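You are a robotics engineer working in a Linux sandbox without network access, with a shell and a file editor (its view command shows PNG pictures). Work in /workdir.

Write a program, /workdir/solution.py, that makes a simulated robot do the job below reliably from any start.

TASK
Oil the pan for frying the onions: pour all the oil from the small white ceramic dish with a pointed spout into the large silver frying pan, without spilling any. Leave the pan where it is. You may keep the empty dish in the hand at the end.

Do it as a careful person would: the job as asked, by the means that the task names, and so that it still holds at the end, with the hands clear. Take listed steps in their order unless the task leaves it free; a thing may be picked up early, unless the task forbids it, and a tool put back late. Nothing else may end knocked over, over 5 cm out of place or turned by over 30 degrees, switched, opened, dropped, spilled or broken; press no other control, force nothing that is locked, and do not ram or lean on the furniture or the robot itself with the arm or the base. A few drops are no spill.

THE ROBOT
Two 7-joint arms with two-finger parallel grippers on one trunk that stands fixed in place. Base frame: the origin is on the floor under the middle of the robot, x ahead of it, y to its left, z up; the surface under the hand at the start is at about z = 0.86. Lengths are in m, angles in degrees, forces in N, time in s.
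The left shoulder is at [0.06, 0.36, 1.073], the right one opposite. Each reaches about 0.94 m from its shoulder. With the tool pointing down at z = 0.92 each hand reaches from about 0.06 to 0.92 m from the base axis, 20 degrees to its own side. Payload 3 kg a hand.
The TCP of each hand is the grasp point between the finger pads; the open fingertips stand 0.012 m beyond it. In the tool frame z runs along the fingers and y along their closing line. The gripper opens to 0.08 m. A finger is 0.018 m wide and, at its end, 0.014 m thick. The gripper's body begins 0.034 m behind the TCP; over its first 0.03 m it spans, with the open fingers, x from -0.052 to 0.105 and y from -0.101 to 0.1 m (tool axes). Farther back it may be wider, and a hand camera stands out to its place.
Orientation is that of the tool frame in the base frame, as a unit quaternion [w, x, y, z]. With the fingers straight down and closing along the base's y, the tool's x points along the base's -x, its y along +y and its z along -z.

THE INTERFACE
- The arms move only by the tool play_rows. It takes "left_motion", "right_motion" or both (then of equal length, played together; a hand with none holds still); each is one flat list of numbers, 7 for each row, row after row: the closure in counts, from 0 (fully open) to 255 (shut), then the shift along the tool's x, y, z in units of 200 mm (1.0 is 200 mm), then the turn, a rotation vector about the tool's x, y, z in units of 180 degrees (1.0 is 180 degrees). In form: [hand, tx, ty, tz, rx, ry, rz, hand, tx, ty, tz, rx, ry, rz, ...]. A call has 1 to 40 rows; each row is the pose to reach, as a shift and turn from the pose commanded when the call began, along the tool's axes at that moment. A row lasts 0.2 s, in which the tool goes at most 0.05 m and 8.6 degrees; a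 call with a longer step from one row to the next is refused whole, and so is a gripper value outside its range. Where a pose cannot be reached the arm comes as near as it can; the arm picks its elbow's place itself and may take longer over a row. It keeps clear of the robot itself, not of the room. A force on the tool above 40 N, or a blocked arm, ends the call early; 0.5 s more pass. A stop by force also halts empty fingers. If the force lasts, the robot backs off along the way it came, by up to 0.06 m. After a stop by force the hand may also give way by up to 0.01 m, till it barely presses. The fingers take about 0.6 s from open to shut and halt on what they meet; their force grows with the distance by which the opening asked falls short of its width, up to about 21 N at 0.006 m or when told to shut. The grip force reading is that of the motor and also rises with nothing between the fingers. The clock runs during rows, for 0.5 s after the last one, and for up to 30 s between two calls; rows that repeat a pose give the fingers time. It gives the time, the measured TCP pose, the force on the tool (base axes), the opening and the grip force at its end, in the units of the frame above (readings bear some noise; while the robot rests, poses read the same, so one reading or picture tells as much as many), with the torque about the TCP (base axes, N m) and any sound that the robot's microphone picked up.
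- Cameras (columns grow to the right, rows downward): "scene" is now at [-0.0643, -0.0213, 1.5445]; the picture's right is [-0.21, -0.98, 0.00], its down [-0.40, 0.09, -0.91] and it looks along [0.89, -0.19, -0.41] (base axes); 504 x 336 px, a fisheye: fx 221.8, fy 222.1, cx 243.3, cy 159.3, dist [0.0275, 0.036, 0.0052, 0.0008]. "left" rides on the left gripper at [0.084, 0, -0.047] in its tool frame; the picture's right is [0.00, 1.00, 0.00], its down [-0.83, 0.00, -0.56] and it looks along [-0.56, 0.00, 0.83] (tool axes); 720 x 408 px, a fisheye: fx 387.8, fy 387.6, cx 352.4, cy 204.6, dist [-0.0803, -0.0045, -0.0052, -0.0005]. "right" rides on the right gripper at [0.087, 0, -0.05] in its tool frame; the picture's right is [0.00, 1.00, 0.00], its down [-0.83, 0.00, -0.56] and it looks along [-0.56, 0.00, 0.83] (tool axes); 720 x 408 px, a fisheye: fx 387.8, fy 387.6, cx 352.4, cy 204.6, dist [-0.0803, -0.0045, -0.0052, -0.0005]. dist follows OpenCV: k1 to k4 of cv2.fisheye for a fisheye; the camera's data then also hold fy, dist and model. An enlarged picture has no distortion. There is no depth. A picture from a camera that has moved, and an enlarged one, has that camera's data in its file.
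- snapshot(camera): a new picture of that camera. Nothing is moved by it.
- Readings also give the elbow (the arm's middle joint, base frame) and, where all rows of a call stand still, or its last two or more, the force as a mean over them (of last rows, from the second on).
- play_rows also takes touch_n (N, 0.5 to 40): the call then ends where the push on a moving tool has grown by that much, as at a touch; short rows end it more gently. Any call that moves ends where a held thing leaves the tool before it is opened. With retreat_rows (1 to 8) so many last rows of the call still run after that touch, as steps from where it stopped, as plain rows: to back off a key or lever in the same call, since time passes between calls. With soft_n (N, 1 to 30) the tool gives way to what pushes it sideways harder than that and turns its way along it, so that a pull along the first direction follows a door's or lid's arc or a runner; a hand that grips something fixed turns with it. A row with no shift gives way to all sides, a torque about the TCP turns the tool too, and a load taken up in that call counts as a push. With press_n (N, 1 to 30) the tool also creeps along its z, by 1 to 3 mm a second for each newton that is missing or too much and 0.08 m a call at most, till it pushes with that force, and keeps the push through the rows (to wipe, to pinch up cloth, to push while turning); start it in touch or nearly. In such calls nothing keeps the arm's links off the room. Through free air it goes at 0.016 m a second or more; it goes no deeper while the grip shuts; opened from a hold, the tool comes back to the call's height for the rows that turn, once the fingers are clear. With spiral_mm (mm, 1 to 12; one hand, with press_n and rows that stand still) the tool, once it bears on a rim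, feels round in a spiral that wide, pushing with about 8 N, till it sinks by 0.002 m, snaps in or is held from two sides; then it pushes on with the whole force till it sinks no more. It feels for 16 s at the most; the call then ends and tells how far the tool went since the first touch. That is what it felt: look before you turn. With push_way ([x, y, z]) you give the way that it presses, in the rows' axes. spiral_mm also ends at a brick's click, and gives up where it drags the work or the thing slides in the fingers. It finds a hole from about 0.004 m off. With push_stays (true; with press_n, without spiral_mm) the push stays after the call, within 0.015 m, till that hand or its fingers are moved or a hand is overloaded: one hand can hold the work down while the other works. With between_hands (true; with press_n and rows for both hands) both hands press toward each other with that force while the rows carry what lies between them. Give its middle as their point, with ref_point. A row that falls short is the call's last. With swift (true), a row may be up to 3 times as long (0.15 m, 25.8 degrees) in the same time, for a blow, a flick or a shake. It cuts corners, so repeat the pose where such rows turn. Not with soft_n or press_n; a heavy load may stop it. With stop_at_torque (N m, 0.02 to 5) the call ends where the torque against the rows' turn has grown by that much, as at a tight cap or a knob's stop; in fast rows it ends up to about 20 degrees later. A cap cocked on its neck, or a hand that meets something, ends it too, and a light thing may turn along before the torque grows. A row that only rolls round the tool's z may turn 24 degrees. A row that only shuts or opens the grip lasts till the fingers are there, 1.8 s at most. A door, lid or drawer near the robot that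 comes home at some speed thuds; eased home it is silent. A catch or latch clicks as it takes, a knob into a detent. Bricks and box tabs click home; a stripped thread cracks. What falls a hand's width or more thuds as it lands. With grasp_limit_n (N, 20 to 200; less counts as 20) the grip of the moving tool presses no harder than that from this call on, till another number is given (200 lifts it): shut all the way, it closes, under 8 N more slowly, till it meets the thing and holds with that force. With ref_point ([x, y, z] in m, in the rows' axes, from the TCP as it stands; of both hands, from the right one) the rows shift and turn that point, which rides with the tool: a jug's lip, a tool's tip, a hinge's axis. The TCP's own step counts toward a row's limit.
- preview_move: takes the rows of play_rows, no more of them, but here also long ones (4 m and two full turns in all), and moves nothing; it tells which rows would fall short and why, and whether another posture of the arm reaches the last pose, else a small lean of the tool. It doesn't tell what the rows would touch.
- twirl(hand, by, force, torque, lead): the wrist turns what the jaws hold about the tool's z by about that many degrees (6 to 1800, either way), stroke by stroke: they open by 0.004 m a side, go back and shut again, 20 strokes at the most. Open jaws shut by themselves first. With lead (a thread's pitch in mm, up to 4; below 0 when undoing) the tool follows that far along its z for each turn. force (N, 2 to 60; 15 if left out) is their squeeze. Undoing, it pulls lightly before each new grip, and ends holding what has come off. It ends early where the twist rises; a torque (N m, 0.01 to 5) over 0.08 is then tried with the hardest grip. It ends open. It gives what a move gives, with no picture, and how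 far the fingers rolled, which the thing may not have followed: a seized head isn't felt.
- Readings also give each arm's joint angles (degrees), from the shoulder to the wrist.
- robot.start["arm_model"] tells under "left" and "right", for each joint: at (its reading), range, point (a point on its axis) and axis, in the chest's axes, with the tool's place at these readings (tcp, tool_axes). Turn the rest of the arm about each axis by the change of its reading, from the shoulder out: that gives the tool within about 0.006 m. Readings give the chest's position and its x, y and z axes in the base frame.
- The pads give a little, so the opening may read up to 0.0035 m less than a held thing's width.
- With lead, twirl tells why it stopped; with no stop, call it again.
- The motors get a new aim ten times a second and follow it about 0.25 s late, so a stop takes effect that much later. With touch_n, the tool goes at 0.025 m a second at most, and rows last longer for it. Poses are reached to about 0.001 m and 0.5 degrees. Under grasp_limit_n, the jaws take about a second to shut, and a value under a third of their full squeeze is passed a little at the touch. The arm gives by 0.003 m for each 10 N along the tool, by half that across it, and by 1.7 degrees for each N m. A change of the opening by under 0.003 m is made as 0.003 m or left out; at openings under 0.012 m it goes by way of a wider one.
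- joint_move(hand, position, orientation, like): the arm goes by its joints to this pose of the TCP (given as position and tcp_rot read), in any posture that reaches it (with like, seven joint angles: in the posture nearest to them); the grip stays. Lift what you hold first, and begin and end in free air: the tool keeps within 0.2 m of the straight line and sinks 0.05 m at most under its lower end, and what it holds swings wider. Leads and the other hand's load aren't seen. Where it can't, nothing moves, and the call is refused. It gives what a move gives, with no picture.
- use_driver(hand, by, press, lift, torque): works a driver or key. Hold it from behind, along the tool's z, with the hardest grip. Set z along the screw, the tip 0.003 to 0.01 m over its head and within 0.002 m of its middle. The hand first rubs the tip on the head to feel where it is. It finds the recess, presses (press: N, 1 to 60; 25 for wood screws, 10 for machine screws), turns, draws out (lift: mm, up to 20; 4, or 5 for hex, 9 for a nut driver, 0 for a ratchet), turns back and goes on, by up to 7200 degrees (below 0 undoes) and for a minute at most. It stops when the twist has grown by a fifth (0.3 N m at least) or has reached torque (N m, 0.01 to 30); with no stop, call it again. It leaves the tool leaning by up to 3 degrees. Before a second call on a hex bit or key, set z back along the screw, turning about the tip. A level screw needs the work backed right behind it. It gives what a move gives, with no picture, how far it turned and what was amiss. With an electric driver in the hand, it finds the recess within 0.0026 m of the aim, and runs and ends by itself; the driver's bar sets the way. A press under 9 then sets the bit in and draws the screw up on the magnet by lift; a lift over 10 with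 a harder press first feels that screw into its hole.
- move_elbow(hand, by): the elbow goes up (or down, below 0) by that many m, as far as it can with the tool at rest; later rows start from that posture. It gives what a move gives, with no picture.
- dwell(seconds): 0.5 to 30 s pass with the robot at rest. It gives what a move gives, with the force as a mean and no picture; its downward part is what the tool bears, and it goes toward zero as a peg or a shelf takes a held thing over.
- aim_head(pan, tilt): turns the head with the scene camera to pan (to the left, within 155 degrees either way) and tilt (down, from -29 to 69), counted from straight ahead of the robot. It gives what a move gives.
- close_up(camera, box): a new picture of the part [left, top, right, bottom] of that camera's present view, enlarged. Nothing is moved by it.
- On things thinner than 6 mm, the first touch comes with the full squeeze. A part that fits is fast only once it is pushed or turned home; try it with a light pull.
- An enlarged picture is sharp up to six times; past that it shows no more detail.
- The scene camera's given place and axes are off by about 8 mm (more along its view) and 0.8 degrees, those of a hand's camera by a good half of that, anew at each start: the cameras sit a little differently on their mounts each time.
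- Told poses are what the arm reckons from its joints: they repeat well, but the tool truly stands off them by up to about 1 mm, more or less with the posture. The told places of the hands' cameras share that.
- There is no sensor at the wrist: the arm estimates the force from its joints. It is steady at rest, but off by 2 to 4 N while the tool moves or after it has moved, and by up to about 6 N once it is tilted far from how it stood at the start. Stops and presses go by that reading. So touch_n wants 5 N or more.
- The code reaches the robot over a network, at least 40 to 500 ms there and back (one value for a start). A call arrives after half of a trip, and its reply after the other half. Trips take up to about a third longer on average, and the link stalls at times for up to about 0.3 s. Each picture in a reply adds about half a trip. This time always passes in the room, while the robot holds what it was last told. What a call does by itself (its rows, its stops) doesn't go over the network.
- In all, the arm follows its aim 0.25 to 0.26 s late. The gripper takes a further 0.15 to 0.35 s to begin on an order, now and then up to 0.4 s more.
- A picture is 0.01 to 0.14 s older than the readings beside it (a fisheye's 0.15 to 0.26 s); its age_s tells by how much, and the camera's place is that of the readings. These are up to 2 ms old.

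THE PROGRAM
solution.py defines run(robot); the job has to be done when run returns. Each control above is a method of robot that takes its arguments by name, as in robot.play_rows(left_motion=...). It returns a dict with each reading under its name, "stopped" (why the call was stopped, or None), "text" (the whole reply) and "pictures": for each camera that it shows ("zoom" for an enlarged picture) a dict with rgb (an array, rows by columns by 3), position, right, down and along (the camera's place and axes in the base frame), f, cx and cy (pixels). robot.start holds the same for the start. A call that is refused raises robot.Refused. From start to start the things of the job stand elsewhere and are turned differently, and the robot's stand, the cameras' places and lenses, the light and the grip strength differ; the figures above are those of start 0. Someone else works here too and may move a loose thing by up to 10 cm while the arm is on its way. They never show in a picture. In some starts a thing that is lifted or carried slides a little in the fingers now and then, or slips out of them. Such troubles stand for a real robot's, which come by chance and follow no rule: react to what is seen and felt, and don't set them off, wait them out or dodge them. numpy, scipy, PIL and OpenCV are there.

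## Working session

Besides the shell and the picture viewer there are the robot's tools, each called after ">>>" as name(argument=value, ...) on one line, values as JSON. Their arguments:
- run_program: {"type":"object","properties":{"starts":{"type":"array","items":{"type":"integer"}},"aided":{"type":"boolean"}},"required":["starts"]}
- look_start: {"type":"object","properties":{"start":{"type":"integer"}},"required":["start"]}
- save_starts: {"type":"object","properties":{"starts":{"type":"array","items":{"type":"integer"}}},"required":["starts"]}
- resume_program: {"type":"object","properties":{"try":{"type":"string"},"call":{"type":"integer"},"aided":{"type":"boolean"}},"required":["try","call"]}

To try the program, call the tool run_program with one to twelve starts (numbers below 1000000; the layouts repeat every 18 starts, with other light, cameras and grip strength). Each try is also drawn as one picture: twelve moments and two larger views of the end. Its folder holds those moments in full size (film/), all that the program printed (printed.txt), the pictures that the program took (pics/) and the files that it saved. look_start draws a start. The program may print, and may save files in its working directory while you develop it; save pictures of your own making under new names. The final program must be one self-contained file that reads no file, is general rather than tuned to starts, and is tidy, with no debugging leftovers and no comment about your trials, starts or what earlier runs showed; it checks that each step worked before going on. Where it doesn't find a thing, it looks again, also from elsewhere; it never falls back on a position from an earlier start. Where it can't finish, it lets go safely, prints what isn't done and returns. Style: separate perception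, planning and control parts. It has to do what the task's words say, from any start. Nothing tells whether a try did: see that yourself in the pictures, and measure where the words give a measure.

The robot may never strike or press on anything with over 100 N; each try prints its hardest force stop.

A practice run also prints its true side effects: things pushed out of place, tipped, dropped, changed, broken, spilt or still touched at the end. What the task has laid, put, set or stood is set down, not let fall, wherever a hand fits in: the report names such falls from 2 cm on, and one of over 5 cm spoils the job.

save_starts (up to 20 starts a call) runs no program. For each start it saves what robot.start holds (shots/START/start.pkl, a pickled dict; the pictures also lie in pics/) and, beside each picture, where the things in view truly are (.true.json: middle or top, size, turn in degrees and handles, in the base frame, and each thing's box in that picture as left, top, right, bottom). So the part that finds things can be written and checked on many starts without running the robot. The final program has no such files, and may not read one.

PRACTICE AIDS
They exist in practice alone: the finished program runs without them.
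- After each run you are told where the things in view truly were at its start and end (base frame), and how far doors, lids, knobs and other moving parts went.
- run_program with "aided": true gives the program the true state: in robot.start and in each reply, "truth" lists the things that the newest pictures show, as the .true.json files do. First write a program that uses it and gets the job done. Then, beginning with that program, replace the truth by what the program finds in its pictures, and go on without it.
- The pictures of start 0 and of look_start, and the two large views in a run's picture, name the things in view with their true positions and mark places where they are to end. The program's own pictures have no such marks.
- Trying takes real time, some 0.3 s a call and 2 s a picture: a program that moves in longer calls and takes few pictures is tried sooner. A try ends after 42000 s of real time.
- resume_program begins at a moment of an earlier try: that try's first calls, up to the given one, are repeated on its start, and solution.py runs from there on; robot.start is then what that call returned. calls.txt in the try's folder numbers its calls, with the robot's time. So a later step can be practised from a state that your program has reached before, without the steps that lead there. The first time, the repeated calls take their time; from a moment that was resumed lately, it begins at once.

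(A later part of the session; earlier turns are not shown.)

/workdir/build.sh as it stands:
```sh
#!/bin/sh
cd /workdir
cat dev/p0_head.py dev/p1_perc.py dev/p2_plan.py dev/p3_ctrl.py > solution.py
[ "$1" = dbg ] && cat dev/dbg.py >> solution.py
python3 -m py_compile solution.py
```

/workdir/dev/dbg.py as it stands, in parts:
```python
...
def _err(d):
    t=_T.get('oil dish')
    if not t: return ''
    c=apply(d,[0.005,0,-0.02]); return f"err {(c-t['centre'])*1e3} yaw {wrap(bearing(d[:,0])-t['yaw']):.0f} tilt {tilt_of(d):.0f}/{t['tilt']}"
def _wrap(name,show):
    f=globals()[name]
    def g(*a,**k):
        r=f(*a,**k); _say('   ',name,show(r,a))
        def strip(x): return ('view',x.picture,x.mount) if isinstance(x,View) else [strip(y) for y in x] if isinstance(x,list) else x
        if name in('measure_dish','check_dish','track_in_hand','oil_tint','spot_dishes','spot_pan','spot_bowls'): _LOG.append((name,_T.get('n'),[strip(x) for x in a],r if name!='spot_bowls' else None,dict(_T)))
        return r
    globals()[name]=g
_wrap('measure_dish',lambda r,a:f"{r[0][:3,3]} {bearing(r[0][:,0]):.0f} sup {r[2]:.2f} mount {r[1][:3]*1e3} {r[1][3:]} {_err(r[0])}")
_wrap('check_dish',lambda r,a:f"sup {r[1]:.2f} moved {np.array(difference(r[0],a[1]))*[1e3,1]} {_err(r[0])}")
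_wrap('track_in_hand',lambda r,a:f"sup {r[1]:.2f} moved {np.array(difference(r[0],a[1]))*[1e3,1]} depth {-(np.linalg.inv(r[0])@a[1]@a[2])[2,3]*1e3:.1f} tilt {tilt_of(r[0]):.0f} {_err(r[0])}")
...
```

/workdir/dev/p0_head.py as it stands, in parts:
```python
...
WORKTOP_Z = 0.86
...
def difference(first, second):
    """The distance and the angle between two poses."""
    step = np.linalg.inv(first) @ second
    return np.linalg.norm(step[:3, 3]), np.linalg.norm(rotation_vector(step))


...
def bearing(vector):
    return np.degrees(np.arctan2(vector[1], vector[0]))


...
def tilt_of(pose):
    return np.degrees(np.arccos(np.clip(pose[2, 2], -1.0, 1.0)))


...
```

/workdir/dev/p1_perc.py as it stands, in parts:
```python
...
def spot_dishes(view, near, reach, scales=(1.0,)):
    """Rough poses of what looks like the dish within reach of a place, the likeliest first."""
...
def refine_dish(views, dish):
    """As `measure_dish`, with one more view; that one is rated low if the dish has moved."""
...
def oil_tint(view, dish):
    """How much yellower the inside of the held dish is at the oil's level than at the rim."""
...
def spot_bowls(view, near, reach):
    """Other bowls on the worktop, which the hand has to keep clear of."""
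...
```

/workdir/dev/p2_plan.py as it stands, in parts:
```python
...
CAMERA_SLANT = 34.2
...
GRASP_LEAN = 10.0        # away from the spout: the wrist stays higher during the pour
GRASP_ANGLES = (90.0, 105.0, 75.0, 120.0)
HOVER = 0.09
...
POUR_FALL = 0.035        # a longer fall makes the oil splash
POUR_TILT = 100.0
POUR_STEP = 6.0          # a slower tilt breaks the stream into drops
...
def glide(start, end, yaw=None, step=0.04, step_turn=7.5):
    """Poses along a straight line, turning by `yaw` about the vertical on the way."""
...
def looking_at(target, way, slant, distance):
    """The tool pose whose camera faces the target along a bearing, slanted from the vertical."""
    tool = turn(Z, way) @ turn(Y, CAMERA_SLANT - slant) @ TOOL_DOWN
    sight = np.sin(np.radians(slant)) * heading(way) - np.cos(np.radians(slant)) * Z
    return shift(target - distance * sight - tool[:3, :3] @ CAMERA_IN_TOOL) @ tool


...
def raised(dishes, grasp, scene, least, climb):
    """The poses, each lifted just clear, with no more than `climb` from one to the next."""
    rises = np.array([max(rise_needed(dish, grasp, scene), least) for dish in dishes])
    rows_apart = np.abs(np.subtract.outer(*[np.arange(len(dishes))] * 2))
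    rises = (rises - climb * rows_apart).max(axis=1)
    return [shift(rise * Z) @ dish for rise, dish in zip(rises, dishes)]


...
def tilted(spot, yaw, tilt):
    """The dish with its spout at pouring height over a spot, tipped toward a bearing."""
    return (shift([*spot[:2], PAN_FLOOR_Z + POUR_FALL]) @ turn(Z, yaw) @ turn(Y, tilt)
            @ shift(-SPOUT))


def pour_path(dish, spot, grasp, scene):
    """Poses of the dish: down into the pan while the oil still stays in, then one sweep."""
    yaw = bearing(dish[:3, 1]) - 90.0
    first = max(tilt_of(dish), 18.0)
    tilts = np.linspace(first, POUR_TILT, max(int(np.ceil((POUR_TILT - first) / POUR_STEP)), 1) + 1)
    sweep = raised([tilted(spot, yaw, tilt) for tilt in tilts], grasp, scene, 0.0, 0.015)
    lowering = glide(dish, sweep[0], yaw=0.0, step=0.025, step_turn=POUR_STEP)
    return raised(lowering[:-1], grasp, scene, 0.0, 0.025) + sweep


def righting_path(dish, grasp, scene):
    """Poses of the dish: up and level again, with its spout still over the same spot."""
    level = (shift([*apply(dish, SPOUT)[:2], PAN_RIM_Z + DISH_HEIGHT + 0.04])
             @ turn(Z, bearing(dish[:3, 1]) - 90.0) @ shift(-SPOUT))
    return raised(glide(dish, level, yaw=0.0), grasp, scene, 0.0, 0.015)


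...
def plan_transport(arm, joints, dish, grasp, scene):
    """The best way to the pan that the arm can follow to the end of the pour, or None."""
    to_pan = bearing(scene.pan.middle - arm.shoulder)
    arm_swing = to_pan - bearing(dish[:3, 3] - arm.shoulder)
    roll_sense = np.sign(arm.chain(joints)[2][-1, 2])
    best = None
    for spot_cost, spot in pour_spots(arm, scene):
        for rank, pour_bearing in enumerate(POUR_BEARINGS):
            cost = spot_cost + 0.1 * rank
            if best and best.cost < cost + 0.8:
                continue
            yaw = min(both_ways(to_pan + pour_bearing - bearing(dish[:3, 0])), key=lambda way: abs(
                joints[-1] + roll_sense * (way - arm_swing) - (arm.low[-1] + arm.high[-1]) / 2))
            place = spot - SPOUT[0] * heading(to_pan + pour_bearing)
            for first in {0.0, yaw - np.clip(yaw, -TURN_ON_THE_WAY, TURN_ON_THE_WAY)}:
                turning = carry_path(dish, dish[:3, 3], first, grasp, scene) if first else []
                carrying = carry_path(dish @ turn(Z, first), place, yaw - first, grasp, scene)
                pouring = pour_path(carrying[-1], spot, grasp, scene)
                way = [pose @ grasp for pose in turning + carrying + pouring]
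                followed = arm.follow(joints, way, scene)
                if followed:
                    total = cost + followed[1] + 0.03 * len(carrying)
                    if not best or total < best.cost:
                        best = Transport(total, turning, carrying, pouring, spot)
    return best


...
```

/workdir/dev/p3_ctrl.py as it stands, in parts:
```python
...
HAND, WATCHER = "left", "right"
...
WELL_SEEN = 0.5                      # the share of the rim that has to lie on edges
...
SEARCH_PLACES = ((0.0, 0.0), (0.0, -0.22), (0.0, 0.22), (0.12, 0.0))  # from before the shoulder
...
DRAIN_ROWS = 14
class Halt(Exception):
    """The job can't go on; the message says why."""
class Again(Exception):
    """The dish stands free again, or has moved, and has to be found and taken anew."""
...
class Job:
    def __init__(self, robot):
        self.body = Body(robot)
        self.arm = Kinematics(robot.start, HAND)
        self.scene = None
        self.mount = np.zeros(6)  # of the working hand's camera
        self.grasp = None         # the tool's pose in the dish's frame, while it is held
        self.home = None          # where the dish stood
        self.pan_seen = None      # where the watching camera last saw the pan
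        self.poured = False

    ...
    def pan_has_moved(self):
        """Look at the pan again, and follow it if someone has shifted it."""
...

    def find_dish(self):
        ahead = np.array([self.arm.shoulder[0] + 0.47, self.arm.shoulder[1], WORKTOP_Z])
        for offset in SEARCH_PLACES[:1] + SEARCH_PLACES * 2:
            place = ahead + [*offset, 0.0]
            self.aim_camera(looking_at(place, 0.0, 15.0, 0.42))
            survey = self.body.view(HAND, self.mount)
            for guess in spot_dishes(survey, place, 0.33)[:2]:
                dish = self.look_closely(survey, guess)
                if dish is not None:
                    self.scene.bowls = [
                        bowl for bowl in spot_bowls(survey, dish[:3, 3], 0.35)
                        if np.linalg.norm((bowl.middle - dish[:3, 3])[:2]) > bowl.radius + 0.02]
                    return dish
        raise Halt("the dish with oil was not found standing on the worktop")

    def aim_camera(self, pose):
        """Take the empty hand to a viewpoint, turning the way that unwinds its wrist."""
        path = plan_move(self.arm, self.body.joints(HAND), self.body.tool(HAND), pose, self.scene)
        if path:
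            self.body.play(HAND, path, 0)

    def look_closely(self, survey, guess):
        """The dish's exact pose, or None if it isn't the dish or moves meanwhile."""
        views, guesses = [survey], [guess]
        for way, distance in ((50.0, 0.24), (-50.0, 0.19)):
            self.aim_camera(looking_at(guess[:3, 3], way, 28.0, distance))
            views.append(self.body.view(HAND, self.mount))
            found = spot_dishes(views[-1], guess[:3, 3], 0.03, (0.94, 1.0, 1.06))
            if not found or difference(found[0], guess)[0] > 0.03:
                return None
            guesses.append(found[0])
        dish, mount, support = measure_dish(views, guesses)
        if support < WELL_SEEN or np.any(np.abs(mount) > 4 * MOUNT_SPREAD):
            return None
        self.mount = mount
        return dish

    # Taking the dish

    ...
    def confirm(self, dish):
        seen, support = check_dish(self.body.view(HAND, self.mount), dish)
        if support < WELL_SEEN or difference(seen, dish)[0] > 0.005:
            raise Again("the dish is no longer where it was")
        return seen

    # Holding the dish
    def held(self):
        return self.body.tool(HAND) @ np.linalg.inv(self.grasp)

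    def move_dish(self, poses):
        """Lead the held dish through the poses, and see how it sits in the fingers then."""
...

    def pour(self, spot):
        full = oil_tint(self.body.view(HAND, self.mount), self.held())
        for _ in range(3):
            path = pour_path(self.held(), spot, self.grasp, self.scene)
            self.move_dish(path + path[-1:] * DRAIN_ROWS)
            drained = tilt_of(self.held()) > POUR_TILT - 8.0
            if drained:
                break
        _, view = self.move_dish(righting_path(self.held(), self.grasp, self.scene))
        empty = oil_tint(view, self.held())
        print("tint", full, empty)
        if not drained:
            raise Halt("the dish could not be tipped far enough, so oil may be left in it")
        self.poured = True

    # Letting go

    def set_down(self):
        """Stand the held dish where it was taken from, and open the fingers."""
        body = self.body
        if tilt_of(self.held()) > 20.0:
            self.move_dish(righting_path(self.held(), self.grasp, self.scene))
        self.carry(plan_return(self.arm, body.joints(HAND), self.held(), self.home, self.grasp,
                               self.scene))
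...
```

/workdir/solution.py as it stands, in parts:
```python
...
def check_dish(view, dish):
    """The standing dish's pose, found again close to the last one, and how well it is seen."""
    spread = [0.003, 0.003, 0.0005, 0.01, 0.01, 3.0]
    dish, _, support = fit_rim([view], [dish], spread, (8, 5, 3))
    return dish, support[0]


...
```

```bash
cd /workdir && python3 - <<'E'
s=open('dev/p3_ctrl.py').read()
a=s.index('    def find_dish'); b=s.index('    def aim_camera')
s=s[:a]+'''    def find_dish(self):
        ahead = np.array([self.arm.shoulder[0] + 0.47, self.arm.shoulder[1], WORKTOP_Z])
        for offset in SEARCH_PLACES[:1] + SEARCH_PLACES * 2:
            place = ahead + [*offset, 0.0]
            self.aim_camera(looking_at(place, 0.0, 15.0, 0.42))
            survey = self.body.view(HAND, self.mount)
            for guess in spot_dishes(survey, place, 0.33)[:2]:
                self.find_bowls(guess)
                dish = self.look_closely(survey, guess)
                if dish is not None:
                    return dish
        raise Halt("the dish with oil was not found standing on the worktop")

    def find_bowls(self, dish):
        self.aim_camera(looking_at(dish[:3, 3] + 0.17 * X, 0.0, CAMERA_SLANT, 0.48))
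        self.scene.bowls = [
            bowl for bowl in spot_bowls(self.body.view(HAND, self.mount), dish[:3, 3], 0.35)
            if np.linalg.norm((bowl.middle - dish[:3, 3])[:2]) > bowl.radius + 0.02]

'''+s[b:]
s=s.replace('''        for way, distance in ((50.0, 0.24), (-50.0, 0.19)):
            self.aim_camera(looking_at(guess[:3, 3], way, 28.0, distance))''','''        for way, slant, distance in ((45.0, 15.0, 0.24), (-45.0, 38.0, 0.22)):
            self.aim_camera(looking_at(guess[:3, 3], way, slant, distance))''')
s=s.replace('''        self.mount = mount
        return dish

    # Taking''','''        self.mount, self.views = mount, views
        return dish

    # Taking''')
s=s.replace('''        seen, support = check_dish(self.body.view(HAND, self.mount), dish)
        if support < WELL_SEEN or difference(seen, dish)[0] > 0.005:
            raise Again("the dish is no longer where it was")
        return seen
''','''        self.views.append(self.body.view(HAND, self.mount))
        dish, mount, support = refine_dish(self.views, dish)
        if support < WELL_SEEN:
            raise Again("the dish is no longer where it was")
        self.mount = mount
        return dish
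''')
s=s.replace('''        self.grasp = None         # the''','''        self.views = []           # of the dish where it now stands
        self.grasp = None         # the''')
a=s.index('    def pour(self'); b=s.index('    # Letting go')
s=s[:a]+'''    def pour(self, spot):
        _, view = self.move_dish(lowering_path(self.held(), spot, self.grasp, self.scene))
        full = oil_tint(view, self.held())
        self.body.view(WATCHER)
        for _ in range(3):
            path = sweep_path(self.held(), spot, self.grasp, self.scene)
            self.move_dish(path + path[-1:] * DRAIN_ROWS)
            drained = tilt_of(self.held()) > POUR_TILT - 8.0
            if drained:
                break
        self.body.view(WATCHER)
        _, view = self.move_dish(lowering_path(self.held(), spot, self.grasp, self.scene))
        empty = oil_tint(view, self.held())
        self.body.view(WATCHER)
        _, view = self.move_dish(righting_path(self.held(), self.grasp, self.scene))
        self.pan_has_moved()
        if not drained:
            raise Halt("the dish could not be tipped far enough, so oil may be left in it")
        self.poured = True

'''+s[b:]
open('dev/p3_ctrl.py','w').write(s)

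s=open('dev/p2_plan.py').read()
a=s.index('def pour_path'); b=s.index('def righting_path')
s=s[:a]+'''def sweep_path(dish, spot, grasp, scene, first=READY_TILT):
    """Poses of the dish: one steady sweep over its spout, till it is past upright."""
    yaw = bearing(dish[:3, 1]) - 90.0
    tilts = np.linspace(first, POUR_TILT, int(np.ceil((POUR_TILT - first) / POUR_STEP)) + 1)
    return raised([tilted(spot, yaw, tilt) for tilt in tilts], grasp, scene, 0.0, 0.015)


def lowering_path(dish, spot, grasp, scene):
    """Poses of the dish: to where the sweep begins, low in the pan but with the oil still in."""
    ready = sweep_path(dish, spot, grasp, scene)[0]
    way = glide(dish, ready, yaw=0.0, step=0.025, step_turn=POUR_STEP)
    return raised(way[:-1], grasp, scene, 0.0, 0.025) + [ready]


'''+s[b:]
s=s.replace("POUR_TILT = 100.0","READY_TILT = 15.0\nPOUR_TILT = 100.0")
s=s.replace("pouring = pour_path(carrying[-1], spot, grasp, scene)","pouring = (lowering_path(carrying[-1], spot, grasp, scene)\n                           + sweep_path(carrying[-1], spot, grasp, scene))")
s=s.replace("GRASP_ANGLES = (90.0, 105.0, 75.0, 120.0)","GRASP_ANGLES = (90.0, 105.0, 75.0, 120.0, 60.0, 135.0)")
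open('dev/p2_plan.py','w').write(s)
s=open('dev/dbg.py').read()
s=s.replace("'check_dish','track","'refine_dish','track")
s=s.replace('''_wrap('check_dish',lambda r,a:f"sup {r[1]:.2f} moved {np.array(difference(r[0],a[1]))*[1e3,1]} {_err(r[0])}")''','''_wrap('refine_dish',lambda r,a:f"sup {r[2]:.2f} moved {np.array(difference(r[0],a[1]))*[1e3,1]} mount {r[1][:3]*1e3} {_err(r[0])}")''')
open('dev/dbg.py','w').write(s)
E
sed -i 's/def sweep_path(dish, spot, grasp, scene, first=READY_TILT):/def sweep_path(dish, spot, grasp, scene):/; s/np.linspace(first, POUR_TILT, int(np.ceil((POUR_TILT - first) \/ POUR_STEP)) + 1)/np.linspace(READY_TILT, POUR_TILT, round((POUR_TILT - READY_TILT) \/ POUR_STEP) + 1)/' dev/p2_plan.py
grep -n "pour_path" dev/*.py; ./build.sh dbg; cat dev/t_plan.py
```

```text
import pickle,json,time,sys
exec(''.join(open(f'dev/{f}.py').read() for f in ('p0_head','p1_perc','p2_plan')))
np.set_printoptions(precision=3,suppress=True,linewidth=200)
st=pickle.load(open('shots/0/start.pkl','rb')); arm=Kinematics(st,'left')
rng=np.random.default_rng(int(sys.argv[1])); bad=0
for i in range(int(sys.argv[2])):
    off=np.array([rng.choice([-.05,0,.05]),rng.choice([0,.05,.1]),0])
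    scene=Scene(Pan(np.array([.573,-.2355,PAN_RIM_Z])+off,50.),[Bowl(np.array([.73,.342,0])+off,.076),Bowl(np.array([.757,.537,0])+off,.092)])
    dish=standing(np.array([rng.uniform(.44,.555),rng.uniform(.23,.43),0])+off,rng.uniform(-180,180))
    if dish[0,3]<.43: dish[0,3]=.43
    tool=looking_at(dish[:3,3],45.,30,.2); q=arm.follow(arm.home,glide(arm.tool,tool),scene)[0]
    t0=time.time(); o=plan_grasps(arm,q,tool,dish,scene); dt=time.time()-t0
    if not o: print('NONE',off,dish[:2,3],round(bearing(dish[:,0]))); continue
    g,ap=o[0]; q1,c1=arm.follow(q,ap+glide(ap[-1],dish@g),scene); tr=plan_transport(arm,q1,dish,g,scene)
    if i<12 or tr.cost+c1>5: print(f'{dt:.1f}s',off[:2],dish[:2,3],round(bearing(dish[:,0])),'n',len(o),'grasp',round(bearing(g[:,3])),f'cost {c1:.1f} {tr.cost:.1f} rows',len(tr.turning),len(tr.carrying),len(tr.pouring),'bear',round(bearing(tr.carrying[-1][:,0])),'off',round(np.linalg.norm(tr.spot-scene.pan.middle),3),'maxturnz',max([p[2,3] for p in tr.turning]+[0]).__round__(3))
print('carry z',np.array([p[2,3]-.9 for p in tr.carrying]))
print('tip z',[(round(tilt_of(p)),round(apply(p,SPOUT)[2].item(),3)) for p in tr.pouring])
```

>>> run_program(starts=[2,3,4,5,6,8,9,10], aided=true)

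```text
start 2: the program ran to its end; ended at 60 s after 38 calls; force stops 0; side effects: none; picture: runs/012_start2/film.png
truly, at the start (base frame, m): oil dish middle [0.446, 0.434, 0.88], turned -151.0 degrees; frying pan middle [0.639, -0.107, 0.905], turned 50.0 degrees; tablespoon middle [0.527, 0.166, 0.869], turned 31.0 degrees
truly, at the end (base frame, m): oil dish middle [0.608, -0.159, 0.981], turned -133.0 degrees; frying pan middle [0.639, -0.107, 0.905], turned 50.0 degrees; oven temperature knob middle [0.382, -0.107, 0.811], turned to 0.0 degrees (shut 0.0, open 250.0); oven mode knob middle [0.382, -0.222, 0.811], turned to 0.0 degrees (shut 0.0, open 120.0); tablespoon middle [0.527, 0.166, 0.869], turned 31.0 degrees; front left ring knob middle [0.382, -0.338, 0.811], turned to 270.0 degrees (shut 270.0, open 0.0); top narrow drawer middle [0.6, 0.131, 0.735], slid to 0.0 (shut 0.0, open 0.38); back left ring knob middle [0.382, -0.41, 0.811], turned to 270.0 degrees (shut 270.0, open 0.0); hood fan button middle [0.503, -0.55, 1.607], slid to -0.0 (shut 0.0, open 0.004); hood filter flap middle [0.684, -0.332, 1.551], turned to 0.2 degrees (shut 0.0, open 80.0); hood light button middle [0.503, -0.448, 1.607], slid to -0.0 (shut 0.0, open 0.004); back right ring knob middle [0.382, -0.482, 0.811], turned to 270.0 degrees (shut 270.0, open 0.0); front right ring knob middle [0.382, -0.554, 0.811], turned to 270.0 degrees (shut 270.0, open 0.0)
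truly, parts that move: back right ring knob turns from 270 (shut) to 0 (open) degrees: 270 at the start, 270 to 270 on the way, 270 at the end; back left ring knob turns from 270 (shut) to 0 (open) degrees: 270 at the start, 270 to 270 on the way, 270 at the end; front right ring knob turns from 270 (shut) to 0 (open) degrees: 270 at the start, 270 to 270 on the way, 270 at the end; front left ring knob turns from 270 (shut) to 0 (open) degrees: 270 at the start, 270 to 270 on the way, 270 at the end; oven mode knob turns from 0 (shut) to 120 (open) degrees: 0 at the start, 0 to 0 on the way, 0 at the end; hood light button slides from 0 (shut) to 4 (open) mm: -0 at the start, -0 to -0 on the way, -0 at the end; hood fan button slides from 0 (shut) to 4 (open) mm: -0 at the start, -0 to -0 on the way, -0 at the end; hood filter flap turns from 0 (shut) to 80 (open) degrees: 0.2 at the start, 0.2 to 0.2 on the way, 0.2 at the end
Done: the oil is in the pan, and the empty dish is in the left hand.

start 3: the program ran to its end; ended at 60 s after 38 calls; force stops 0; side effects: none; picture: runs/012_start3/film.png
truly, at the start (base frame, m): oil dish middle [0.513, 0.506, 0.88], turned -33.0 degrees; frying pan middle [0.639, -0.057, 0.905], turned 50.0 degrees; hood filter flap middle [0.684, -0.282, 1.551], turned to 0.2 degrees (shut 0.0, open 80.0)
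truly, at the end (base frame, m): oil dish middle [0.606, -0.104, 0.981], turned -144.0 degrees; frying pan middle [0.639, -0.057, 0.905], turned 50.0 degrees; oven temperature knob middle [0.382, -0.057, 0.811], turned to 0.0 degrees (shut 0.0, open 250.0); oven mode knob middle [0.382, -0.172, 0.811], turned to 0.0 degrees (shut 0.0, open 120.0); tablespoon middle [0.527, 0.216, 0.869], turned 31.0 degrees; front left ring knob middle [0.382, -0.288, 0.811], turned to 270.0 degrees (shut 270.0, open 0.0); top narrow drawer middle [0.6, 0.18, 0.735], slid to 0.0 (shut 0.0, open 0.38); back left ring knob middle [0.382, -0.36, 0.811], turned to 270.0 degrees (shut 270.0, open 0.0); hood fan button middle [0.503, -0.5, 1.607], slid to -0.0 (shut 0.0, open 0.004); hood light button middle [0.503, -0.398, 1.607], slid to -0.0 (shut 0.0, open 0.004); hood filter flap middle [0.684, -0.282, 1.551], turned to 0.2 degrees (shut 0.0, open 80.0); front right ring knob middle [0.382, -0.504, 0.811], turned to 270.0 degrees (shut 270.0, open 0.0); back right ring knob middle [0.382, -0.432, 0.811], turned to 270.0 degrees (shut 270.0, open 0.0)
truly, parts that move: hood filter flap turns from 0 (shut) to 80 (open) degrees: 0.2 at the start, 0.2 to 0.2 on the way, 0.2 at the end; back right ring knob turns from 270 (shut) to 0 (open) degrees: 270 at the start, 270 to 270 on the way, 270 at the end; front right ring knob turns from 270 (shut) to 0 (open) degrees: 270 at the start, 270 to 270 on the way, 270 at the end; back left ring knob turns from 270 (shut) to 0 (open) degrees: 270 at the start, 270 to 270 on the way, 270 at the end; front left ring knob turns from 270 (shut) to 0 (open) degrees: 270 at the start, 270 to 270 on the way, 270 at the end; hood fan button slides from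 0 (shut) to 4 (open) mm: -0 at the start, -0 to -0 on the way, -0 at the end; hood light button slides from 0 (shut) to 4 (open) mm: -0 at the start, -0 to -0 on the way, -0 at the end; kitchen scale tare button slides from 0 (shut) to 2 (open) mm: -0 at the start, -0 to -0 on the way, -0 at the end
Done: the oil is in the pan, and the empty dish is in the left hand.

start 4: the program ran to its end; ended at 249 s after 128 calls; force stops 0; side effects: none; picture: runs/012_start4/film.png
truly, at the start (base frame, m): oil dish middle [0.502, 0.365, 0.88], turned -33.0 degrees; frying pan middle [0.689, -0.107, 0.905], turned 50.0 degrees; oven temperature knob middle [0.432, -0.107, 0.811], turned to 0.0 degrees (shut 0.0, open 250.0); tablespoon middle [0.577, 0.166, 0.869], turned 31.0 degrees; oven mode knob middle [0.432, -0.222, 0.811], turned to 0.0 degrees (shut 0.0, open 120.0); onion bowl middle [0.785, 0.395, 0.895], turned -78.0 degrees
truly, at the end (base frame, m): oil dish middle [0.652, -0.107, 0.884], turned -51.0 degrees; frying pan middle [0.689, -0.107, 0.905], turned 50.0 degrees; tomato jug middle [0.955, 0.295, 0.92], turned 75.0 degrees; onion bowl middle [0.785, 0.395, 0.895], turned -78.0 degrees; tablespoon middle [0.577, 0.166, 0.869], turned 31.0 degrees; lid middle [1.11, 0.15, 1.067], turned -80.0 degrees; sunflower oil bottle middle [1.11, 0.15, 0.966], turned -80.0 degrees; pepper bowl middle [0.945, 0.45, 0.89], turned -60.0 degrees; top narrow drawer middle [0.65, 0.131, 0.735], slid to 0.0 (shut 0.0, open 0.38); vinegar bottle middle [1.125, 0.25, 0.976], turned -105.0 degrees; hood fan button middle [0.553, -0.55, 1.607], slid to -0.0 (shut 0.0, open 0.004); hood light button middle [0.553, -0.448, 1.607], slid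 to -0.0 (shut 0.0, open 0.004); hood filter flap middle [0.734, -0.332, 1.551], turned to 0.2 degrees (shut 0.0, open 80.0); aubergine bowl middle [0.8, 0.585, 0.903], turned -90.0 degrees; dial middle [1.115, 0.44, 0.908], turned to 0.0 degrees (shut 0.0, open 355.0); front right ring knob middle [0.432, -0.554, 0.811], turned to 270.0 degrees (shut 270.0, open 0.0)
truly, parts that move: oven temperature knob turns from 0 (shut) to 250 (open) degrees: 0 at the start, 0 to 0 on the way, 0 at the end; oven mode knob turns from 0 (shut) to 120 (open) degrees: 0 at the start, 0 to 0 on the way, 0 at the end; back right ring knob turns from 270 (shut) to 0 (open) degrees: 270 at the start, 270 to 270 on the way, 270 at the end; back left ring knob turns from 270 (shut) to 0 (open) degrees: 270 at the start, 270 to 270 on the way, 270 at the end; front right ring knob turns from 270 (shut) to 0 (open) degrees: 270 at the start, 270 to 270 on the way, 270 at the end; front left ring knob turns from 270 (shut) to 0 (open) degrees: 270 at the start, 270 to 270 on the way, 270 at the end; hood fan button slides from 0 (shut) to 4 (open) mm: -0 at the start, -0 to -0 on the way, -0 at the end; hood light button slides from 0 (shut) to 4 (open) mm: -0 at the start, -0 to -0 on the way, -0 at the end
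Starting again: the dish slid in the fingers and was set down for a better grip.
Starting again: the dish slipped out of the fingers.
Not done: the oil has not all been poured into the pan, because the dish with oil was not found standing on the worktop.

start 5: the program ran to its end; ended at 58 s after 38 calls; force stops 0; side effects: none; picture: runs/012_start5/film.png
truly, at the start (base frame, m): oil dish middle [0.455, 0.488, 0.88], turned -135.0 degrees; frying pan middle [0.639, -0.057, 0.905], turned 50.0 degrees; tablespoon middle [0.527, 0.216, 0.869], turned 31.0 degrees; onion bowl middle [0.735, 0.445, 0.895], turned -78.0 degrees; hood filter flap middle [0.684, -0.282, 1.551], turned to 0.2 degrees (shut 0.0, open 80.0); oven temperature knob middle [0.382, -0.057, 0.811], turned to 0.0 degrees (shut 0.0, open 250.0); aubergine bowl middle [0.75, 0.635, 0.903], turned -90.0 degrees; oven mode knob middle [0.382, -0.172, 0.811], turned to 0.0 degrees (shut 0.0, open 120.0)
truly, at the end (base frame, m): oil dish middle [0.614, -0.101, 0.981], turned -132.0 degrees; frying pan middle [0.639, -0.057, 0.905], turned 50.0 degrees; oven temperature knob middle [0.382, -0.057, 0.811], turned to 0.0 degrees (shut 0.0, open 250.0); oven mode knob middle [0.382, -0.172, 0.811], turned to 0.0 degrees (shut 0.0, open 120.0); tablespoon middle [0.527, 0.216, 0.869], turned 31.0 degrees; front left ring knob middle [0.382, -0.288, 0.811], turned to 270.0 degrees (shut 270.0, open 0.0); top narrow drawer middle [0.6, 0.18, 0.735], slid to 0.0 (shut 0.0, open 0.38); back left ring knob middle [0.382, -0.36, 0.811], turned to 270.0 degrees (shut 270.0, open 0.0); hood fan button middle [0.503, -0.5, 1.607], slid to -0.0 (shut 0.0, open 0.004);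 hood filter flap middle [0.684, -0.282, 1.551], turned to 0.2 degrees (shut 0.0, open 80.0); hood light button middle [0.503, -0.398, 1.607], slid to -0.0 (shut 0.0, open 0.004); front right ring knob middle [0.382, -0.504, 0.811], turned to 270.0 degrees (shut 270.0, open 0.0)
truly, parts that move: hood filter flap turns from 0 (shut) to 80 (open) degrees: 0.2 at the start, 0.2 to 0.2 on the way, 0.2 at the end; oven temperature knob turns from 0 (shut) to 250 (open) degrees: 0 at the start, 0 to 0 on the way, 0 at the end; oven mode knob turns from 0 (shut) to 120 (open) degrees: 0 at the start, 0 to 0 on the way, 0 at the end; back right ring knob turns from 270 (shut) to 0 (open) degrees: 270 at the start, 270 to 270 on the way, 270 at the end; front right ring knob turns from 270 (shut) to 0 (open) degrees: 270 at the start, 270 to 270 on the way, 270 at the end; back left ring knob turns from 270 (shut) to 0 (open) degrees: 270 at the start, 270 to 270 on the way, 270 at the end; front left ring knob turns from 270 (shut) to 0 (open) degrees: 270 at the start, 270 to 270 on the way, 270 at the end; hood fan button slides from 0 (shut) to 4 (open) mm: -0 at the start, -0 to -0 on the way, -0 at the end
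Done: the oil is in the pan, and the empty dish is in the left hand.

start 6: the program ran to its end; ended at 59 s after 38 calls; force stops 0; side effects: none; picture: runs/012_start6/film.png
truly, at the start (base frame, m): oil dish middle [0.467, 0.456, 0.88], turned -97.0 degrees; frying pan middle [0.639, -0.057, 0.905], turned 50.0 degrees; hood filter flap middle [0.684, -0.282, 1.551], turned to 0.2 degrees (shut 0.0, open 80.0); tablespoon middle [0.527, 0.216, 0.869], turned 31.0 degrees; onion bowl middle [0.735, 0.445, 0.895], turned -78.0 degrees
truly, at the end (base frame, m): oil dish middle [0.613, -0.111, 0.982], turned -154.0 degrees; frying pan middle [0.639, -0.057, 0.905], turned 50.0 degrees; oven temperature knob middle [0.382, -0.057, 0.811], turned to 0.0 degrees (shut 0.0, open 250.0); oven mode knob middle [0.382, -0.172, 0.811], turned to 0.0 degrees (shut 0.0, open 120.0); tablespoon middle [0.527, 0.216, 0.869], turned 31.0 degrees; top narrow drawer middle [0.6, 0.18, 0.735], slid to 0.0 (shut 0.0, open 0.38); front left ring knob middle [0.382, -0.288, 0.811], turned to 270.0 degrees (shut 270.0, open 0.0); hood fan button middle [0.503, -0.5, 1.607], slid to -0.0 (shut 0.0, open 0.004); back left ring knob middle [0.382, -0.36, 0.811], turned to 270.0 degrees (shut 270.0, open 0.0); hood light button middle [0.503, -0.398, 1.607], slid to -0.0 (shut 0.0, open 0.004); hood filter flap middle [0.684, -0.282, 1.551], turned to 0.2 degrees (shut 0.0, open 80.0); front right ring knob middle [0.382, -0.504, 0.811], turned to 270.0 degrees (shut 270.0, open 0.0)
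truly, parts that move: hood filter flap turns from 0 (shut) to 80 (open) degrees: 0.2 at the start, 0.2 to 0.2 on the way, 0.2 at the end; back right ring knob turns from 270 (shut) to 0 (open) degrees: 270 at the start, 270 to 270 on the way, 270 at the end; front right ring knob turns from 270 (shut) to 0 (open) degrees: 270 at the start, 270 to 270 on the way, 270 at the end; back left ring knob turns from 270 (shut) to 0 (open) degrees: 270 at the start, 270 to 270 on the way, 270 at the end; front left ring knob turns from 270 (shut) to 0 (open) degrees: 270 at the start, 270 to 270 on the way, 270 at the end; hood fan button slides from 0 (shut) to 4 (open) mm: -0 at the start, -0 to -0 on the way, -0 at the end; hood light button slides from 0 (shut) to 4 (open) mm: -0 at the start, -0 to -0 on the way, -0 at the end; top narrow drawer slides from 0 (shut) to 380 (open) mm: 0 at the start, 0 to 0 on the way, 0 at the end
Done: the oil is in the pan, and the empty dish is in the left hand.

start 8: the program ran to its end; ended at 71 s after 38 calls; force stops 0; side effects: none; picture: runs/012_start8/film.png
truly, at the start (base frame, m): oil dish middle [0.472, 0.357, 0.88], turned -107.0 degrees; frying pan middle [0.589, -0.107, 0.905], turned 50.0 degrees; tablespoon middle [0.477, 0.166, 0.869], turned 31.0 degrees; hood filter flap middle [0.634, -0.332, 1.551], turned to 0.2 degrees (shut 0.0, open 80.0); onion bowl middle [0.685, 0.395, 0.895], turned -78.0 degrees
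truly, at the end (base frame, m): oil dish middle [0.569, -0.161, 0.982], turned -147.0 degrees; frying pan middle [0.589, -0.107, 0.905], turned 50.0 degrees; oven temperature knob middle [0.332, -0.107, 0.811], turned to 0.0 degrees (shut 0.0, open 250.0); oven mode knob middle [0.332, -0.222, 0.811], turned to 0.0 degrees (shut 0.0, open 120.0); tablespoon middle [0.477, 0.166, 0.869], turned 31.0 degrees; top narrow drawer middle [0.55, 0.13, 0.735], slid to 0.0 (shut 0.0, open 0.38); front left ring knob middle [0.332, -0.338, 0.811], turned to 270.0 degrees (shut 270.0, open 0.0); hood fan button middle [0.453, -0.55, 1.607], slid to -0.0 (shut 0.0, open 0.004); back left ring knob middle [0.332, -0.41, 0.811], turned to 270.0 degrees (shut 270.0, open 0.0); hood filter flap middle [0.634, -0.332, 1.551], turned to 0.2 degrees (shut 0.0, open 80.0); hood light button middle [0.453, -0.448, 1.607], slid to -0.0 (shut 0.0, open 0.004); front right ring knob middle [0.332, -0.554, 0.811], turned to 270.0 degrees (shut 270.0, open 0.0)
truly, parts that move: hood filter flap turns from 0 (shut) to 80 (open) degrees: 0.2 at the start, 0.2 to 0.2 on the way, 0.2 at the end; back right ring knob turns from 270 (shut) to 0 (open) degrees: 270 at the start, 270 to 270 on the way, 270 at the end; back left ring knob turns from 270 (shut) to 0 (open) degrees: 270 at the start, 270 to 270 on the way, 270 at the end; front right ring knob turns from 270 (shut) to 0 (open) degrees: 270 at the start, 270 to 270 on the way, 270 at the end; front left ring knob turns from 270 (shut) to 0 (open) degrees: 270 at the start, 270 to 270 on the way, 270 at the end; oven mode knob turns from 0 (shut) to 120 (open) degrees: 0 at the start, 0 to 0 on the way, 0 at the end; hood light button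 slides from 0 (shut) to 4 (open) mm: -0 at the start, -0 to -0 on the way, -0 at the end; hood fan button slides from 0 (shut) to 4 (open) mm: -0 at the start, -0 to -0 on the way, -0 at the end
Done: the oil is in the pan, and the empty dish is in the left hand.

start 9: the program ran to its end; ended at 113 s after 62 calls; force stops 0; side effects: none; picture: runs/012_start9/film.png
truly, at the start (base frame, m): oil dish middle [0.503, 0.295, 0.88], turned -8.0 degrees; frying pan middle [0.639, -0.107, 0.905], turned 50.0 degrees; tablespoon middle [0.527, 0.166, 0.869], turned 31.0 degrees; hood filter flap middle [0.684, -0.332, 1.551], turned to 0.2 degrees (shut 0.0, open 80.0); onion bowl middle [0.735, 0.395, 0.895], turned -78.0 degrees
truly, at the end (base frame, m): oil dish middle [0.615, -0.164, 0.98], turned -138.0 degrees; frying pan middle [0.639, -0.107, 0.905], turned 50.0 degrees; oven temperature knob middle [0.382, -0.107, 0.811], turned to 0.0 degrees (shut 0.0, open 250.0); oven mode knob middle [0.382, -0.222, 0.811], turned to 0.0 degrees (shut 0.0, open 120.0); tablespoon middle [0.527, 0.166, 0.869], turned 31.0 degrees; front left ring knob middle [0.382, -0.338, 0.811], turned to 270.0 degrees (shut 270.0, open 0.0); top narrow drawer middle [0.6, 0.13, 0.735], slid to 0.0 (shut 0.0, open 0.38); back left ring knob middle [0.382, -0.41, 0.811], turned to 270.0 degrees (shut 270.0, open 0.0); hood fan button middle [0.503, -0.55, 1.607], slid to -0.0 (shut 0.0, open 0.004); hood filter flap middle [0.684, -0.332, 1.551], turned to 0.2 degrees (shut 0.0, open 80.0); hood light button middle [0.503, -0.448, 1.607], slid to -0.0 (shut 0.0, open 0.004); back right ring knob middle [0.382, -0.482, 0.811], turned to 270.0 degrees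 (shut 270.0, open 0.0)
truly, parts that move: hood filter flap turns from 0 (shut) to 80 (open) degrees: 0.2 at the start, 0.2 to 0.2 on the way, 0.2 at the end; back right ring knob turns from 270 (shut) to 0 (open) degrees: 270 at the start, 270 to 270 on the way, 270 at the end; back left ring knob turns from 270 (shut) to 0 (open) degrees: 270 at the start, 270 to 270 on the way, 270 at the end; front right ring knob turns from 270 (shut) to 0 (open) degrees: 270 at the start, 270 to 270 on the way, 270 at the end; front left ring knob turns from 270 (shut) to 0 (open) degrees: 270 at the start, 270 to 270 on the way, 270 at the end; oven mode knob turns from 0 (shut) to 120 (open) degrees: 0 at the start, 0 to 0 on the way, 0 at the end; hood light button slides from 0 (shut) to 4 (open) mm: -0 at the start, -0 to -0 on the way, -0 at the end; hood fan button slides from 0 (shut) to 4 (open) mm: -0 at the start, -0 to -0 on the way, -0 at the end
Done: the oil is in the pan, and the empty dish is in the left hand.

start 10: the program ran to its end; ended at 57 s after 38 calls; force stops 0; side effects: none; picture: runs/012_start10/film.png
truly, at the start (base frame, m): oil dish middle [0.51, 0.373, 0.88], turned -173.0 degrees; frying pan middle [0.639, -0.107, 0.905], turned 50.0 degrees; tablespoon middle [0.527, 0.166, 0.869], turned 31.0 degrees; onion bowl middle [0.735, 0.395, 0.895], turned -78.0 degrees
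truly, at the end (base frame, m): oil dish middle [0.626, -0.162, 0.98], turned -157.0 degrees; frying pan middle [0.639, -0.107, 0.905], turned 50.0 degrees; oven temperature knob middle [0.382, -0.107, 0.811], turned to 0.0 degrees (shut 0.0, open 250.0); oven mode knob middle [0.382, -0.222, 0.811], turned to 0.0 degrees (shut 0.0, open 120.0); tablespoon middle [0.528, 0.164, 0.869], turned 31.0 degrees; front left ring knob middle [0.382, -0.338, 0.811], turned to 270.0 degrees (shut 270.0, open 0.0); top narrow drawer middle [0.6, 0.131, 0.735], slid to 0.0 (shut 0.0, open 0.38); hood filter flap middle [0.684, -0.332, 1.551], turned to 0.2 degrees (shut 0.0, open 80.0); hood fan button middle [0.503, -0.55, 1.607], slid to -0.0 (shut 0.0, open 0.004); back left ring knob middle [0.382, -0.41, 0.811], turned to 270.0 degrees (shut 270.0, open 0.0); hood light button middle [0.503, -0.448, 1.607], slid to -0.0 (shut 0.0, open 0.004)
truly, parts that move: back right ring knob turns from 270 (shut) to 0 (open) degrees: 270 at the start, 270 to 270 on the way, 270 at the end; back left ring knob turns from 270 (shut) to 0 (open) degrees: 270 at the start, 270 to 270 on the way, 270 at the end; front right ring knob turns from 270 (shut) to 0 (open) degrees: 270 at the start, 270 to 270 on the way, 270 at the end; front left ring knob turns from 270 (shut) to 0 (open) degrees: 270 at the start, 270 to 270 on the way, 270 at the end; oven mode knob turns from 0 (shut) to 120 (open) degrees: 0 at the start, 0 to 0 on the way, 0 at the end; hood light button slides from 0 (shut) to 4 (open) mm: -0 at the start, -0 to -0 on the way, -0 at the end; hood filter flap turns from 0 (shut) to 80 (open) degrees: 0.2 at the start, 0.2 to 0.2 on the way, 0.2 at the end; hood fan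 button slides from 0 (shut) to 4 (open) mm: -0 at the start, -0 to -0 on the way, -0 at the end
Done: the oil is in the pan, and the empty dish is in the left hand.
```

```bash
cd /workdir && cut -c1-175 runs/012_start4/dbg.txt | head -62
```

```text
#1 t=3.1 right rows=12 p=[0.3794, -0.45, 1.1798] w=0.0799 q=[  7 -44 -16 140 -11  83  -4]  
    spot_pan [ 0.6   -0.176  0.921]
#4 t=9.3 right rows=16 p=[0.613, -0.542, 1.2105] w=0.0799 q=[  26   20  -64   83   36  102 -127]  
    spot_pan [ 0.628 -0.192  0.921]
    handle_bearing 50.0
#6 t=12.2 left rows=7 p=[0.4858, 0.36, 1.1943] w=0.0799 q=[  1 -12  -1 111   0 100   0]  
    spot_dishes [(array([0.502, 0.37 ]), -30), (array([0.716, 0.576]), -24), (array([0.72 , 0.144]), -48), (array([0.784, 0.416]), -126), (array([0.778, 0.114]), -12)]
#8 t=15.5 left rows=6 p=[0.4863, 0.3701, 1.249] w=0.0799 q=[  1 -23  -2 116  -1  87  -1]  
    spot_bowls [0.789 0.393]/0.076 [0.819 0.594]/0.096 [0.927 0.447]/0.056 [0.891 0.306]/0.056 [0.759 0.561]/0.064
#10 t=19.1 left rows=10 p=[0.5031, 0.3712, 1.0603] w=0.0799 q=[ -5  -8  -2 128  12  76  34]  
    spot_dishes [(array([0.502, 0.372]), -36)]
#12 t=24.0 left rows=16 p=[0.4673, 0.4038, 1.032] w=0.0799 q=[  4 -23 -11 149  -2  51 -50]  
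    spot_dishes [(array([0.5  , 0.364]), -30)]
    measure_dish [0.498 0.367 0.9  ] -33 sup 0.67 mount [-0.552 -1.702  5.828] [0.337 0.141 0.032] err [ 0.164 -0.788  0.042] yaw 0 tilt 0/0
    plan_grasps [-75, -90, -105]
#14 t=31.2 left rows=7 p=[0.467, 0.3206, 0.9809] w=0.0302 q=[ -2 -21  10 159 -11  30  -2]  
    refine_dish sup 0.92 moved [0.219 0.061] mount [-1.211 -1.589  5.241] err [ 0.314 -0.659  0.123] yaw 0 tilt 0/0
#16 t=34.0 left rows=7 p=[0.4796, 0.3269, 0.9249] w=0.0302 q=[ -8 -10  13 159 -19  20   4]  
    refine_dish sup 0.90 moved [0.13  0.061] mount [-1.753 -1.643  5.289] err [ 0.283 -0.577  0.221] yaw 0 tilt 0/0
#18 t=36.7 left rows=6 p=[0.4863, 0.3312, 0.894] w=0.0302 q=[-11  -3  14 158 -28  15  10]  
    refine_dish sup 0.86 moved [0.11  0.004] mount [-1.895 -1.816  5.696] err [ 0.187 -0.601  0.268] yaw 0 tilt 0/0
#20 t=39.4 left rows=4 p=[0.4868, 0.3313, 0.8951] w=0.0041 q=[-11  -4  14 158 -28  15  10]  
    spot_pan [ 0.628 -0.19   0.921]
#22 t=42.4 left rows=6 p=[0.4869, 0.3306, 0.9237] w=0.0038 q=[ -8  -9  12 158 -19  20   3]  
    track_in_hand sup 0.72 moved [6.383 2.117] depth -1.2 tilt 2 err [ 1.914  0.48  -0.015] yaw 3 tilt 2/2
#24 t=44.8 left rows=4 p=[0.4838, 0.3316, 0.9314] w=0.0038 q=[ -7 -11  11 159 -16  19   0]  
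    track_in_hand sup 0.70 moved [0.295 0.124] depth -1.5 tilt 0 err [ 2.384  1.03  -0.881] yaw 3 tilt 0/0
#26 t=48.3 left rows=10 p=[0.4841, 0.3309, 0.9019] w=0.0038 q=[-10  -5  12 159 -22  14   5]  
#27 t=50.4 left rows=4 p=[0.4842, 0.3309, 0.9019] w=0.03 q=[-10  -5  12 159 -22  14   5]  
#28 t=53.0 left rows=9 p=[0.4834, 0.3306, 1.0397] w=0.03 q=[ -1 -26   7 154  -6  39  -9]  
#29 t=55.5 left rows=8 p=[0.4855, 0.3606, 1.1933] w=0.0797 q=[ -5 -11   4 111   1 100  -1]  
    spot_dishes [(array([0.498, 0.368]), -36), (array([0.71 , 0.154]), -30), (array([0.71 , 0.574]), -24), (array([0.758, 0.126]), -18)]
#31 t=58.9 left rows=6 p=[0.4818, 0.3678, 1.2501] w=0.0797 q=[ -5 -24   3 117   1  87  -2]  
    spot_bowls [0.812 0.592]/0.092 [0.782 0.394]/0.076 [0.92  0.448]/0.056 [0.881 0.31 ]/0.056
#33 t=62.4 left rows=10 p=[0.4989, 0.3697, 1.0593] w=0.0797 q=[-11  -9   4 129  13  76  34]  
    spot_dishes [(array([0.496, 0.368]), -30)]
#35 t=67.3 left rows=16 p=[0.4642, 0.4023, 1.0328] w=0.0797 q=[ -2 -23  -4 150   2  51 -53]  
    spot_dishes [(array([0.498, 0.366]), -36)]
    measure_dish [0.497 0.366 0.9  ] -34 sup 0.60 mount [-0.872 -1.844  6.015] [0.263 0.367 0.169] err [-0.157 -0.143 -0.022] yaw 0 tilt 0/0
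    plan_grasps [-75, -90, -105, -120]
#37 t=75.6 left rows=7 p=[0.4643, 0.3202, 0.9802] w=0.0294 q=[ -8 -22  17 160  -6  30  -7]  
    refine_dish sup 0.93 moved [0.201 0.072] mount [-1.28  -2.086  5.714] err [-0.015 -0.089  0.103] yaw 0 tilt 0/0
#39 t=78.4 left rows=7 p=[0.4772, 0.3248, 0.9249] w=0.0294 q=[-14 -11  20 160 -14  19  -2]  
    refine_dish sup 0.90 moved [0.11  0.119] mount [-1.499 -1.943  5.626] err [-0.029 -0.031  0.199] yaw 0 tilt 0/0
#41 t=81.1 left rows=6 p=[0.4848, 0.3301, 0.8947] w=0.0294 q=[-19  -4  22 158 -27  14   8]  
    refine_dish sup 0.91 moved [0.1   0.064] mount [-1.514 -2.009  5.779] err [-0.094 -0.017  0.272] yaw 0 tilt 0/0
#43 t=83.7 left rows=4 p=[0.4849, 0.3301, 0.8951] w=0.0041 q=[-19  -4  22 158 -27  14   8]  
    spot_pan [ 0.628 -0.19   0.921]
#45 t=86.7 left rows=6 p=[0.4848, 0.3306, 0.9246] w=0.0041 q=[-15 -10  20 159 -15  18  -1]  
    track_in_hand sup 0.84 moved [3.05  5.454] depth 4.6 tilt 1 err [ 2.865  1.173 -0.419] yaw 8 tilt 1/1
#47 t=93.7 left rows=27 p=[0.6209, -0.0979, 0.9745] w=0.0 q=[  6  37  38  91 -14  48 -84] stopped in row 25 (left hand): the held thing left the tool; the commanded pose is no
#48 t=95.7 left rows=4 p=[0.6208, -0.0979, 0.9746] w=0.03 q=[  6  37  38  92 -14  48 -84]  
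#49 t=97.8 left rows=6 p=[0.6212, -0.0982, 1.0402] w=0.03 q=[  6  33  40  88 -12  56 -85]  
#50 t=102.9 left rows=21 p=[0.4858, 0.3603, 1.1944] w=0.0799 q=[-16 -12  15 111   2 100  -2]  
    spot_dishes [(array([0.712, 0.154]), -30), (array([0.712, 0.578]), -24), (array([0.764, 0.126]), -12), (array([0.776, 0.416]), -126)]
#52 t=107.4 left rows=11 p=[0.6957, 0.1531, 1.2496] w=0.0799 q=[  3  27  24  56 -11  98  23]  
    spot_bowls [0.93  0.438]/0.056 [0.786 0.39 ]/0.072 [1.062 0.507]/0.056
#54 t=111.0 left rows=10 p=[0.7134, 0.1558, 1.0601] w=0.0799 q=[-3 34 22 73  5 84 61]  
    spot_dishes []
#56 t=115.8 left rows=15 p=[0.6958, 0.5784, 1.2491] w=0.0799 q=[-27  28  14  54  -6  99 -16]  
    spot_bowls [0.933 0.457]/0.056 [0.807 0.586]/0.096 [0.783 0.4  ]/0.076 [1.05  0.595]/0.056 [0.921 0.331]/0.056 [1.023 0.856]/0.084
#58 t=119.5 left rows=10 p=[0.7136, 0.5787, 1.0601] w=0.0799 q=[-28  44  12  54   1 100  27]  
```

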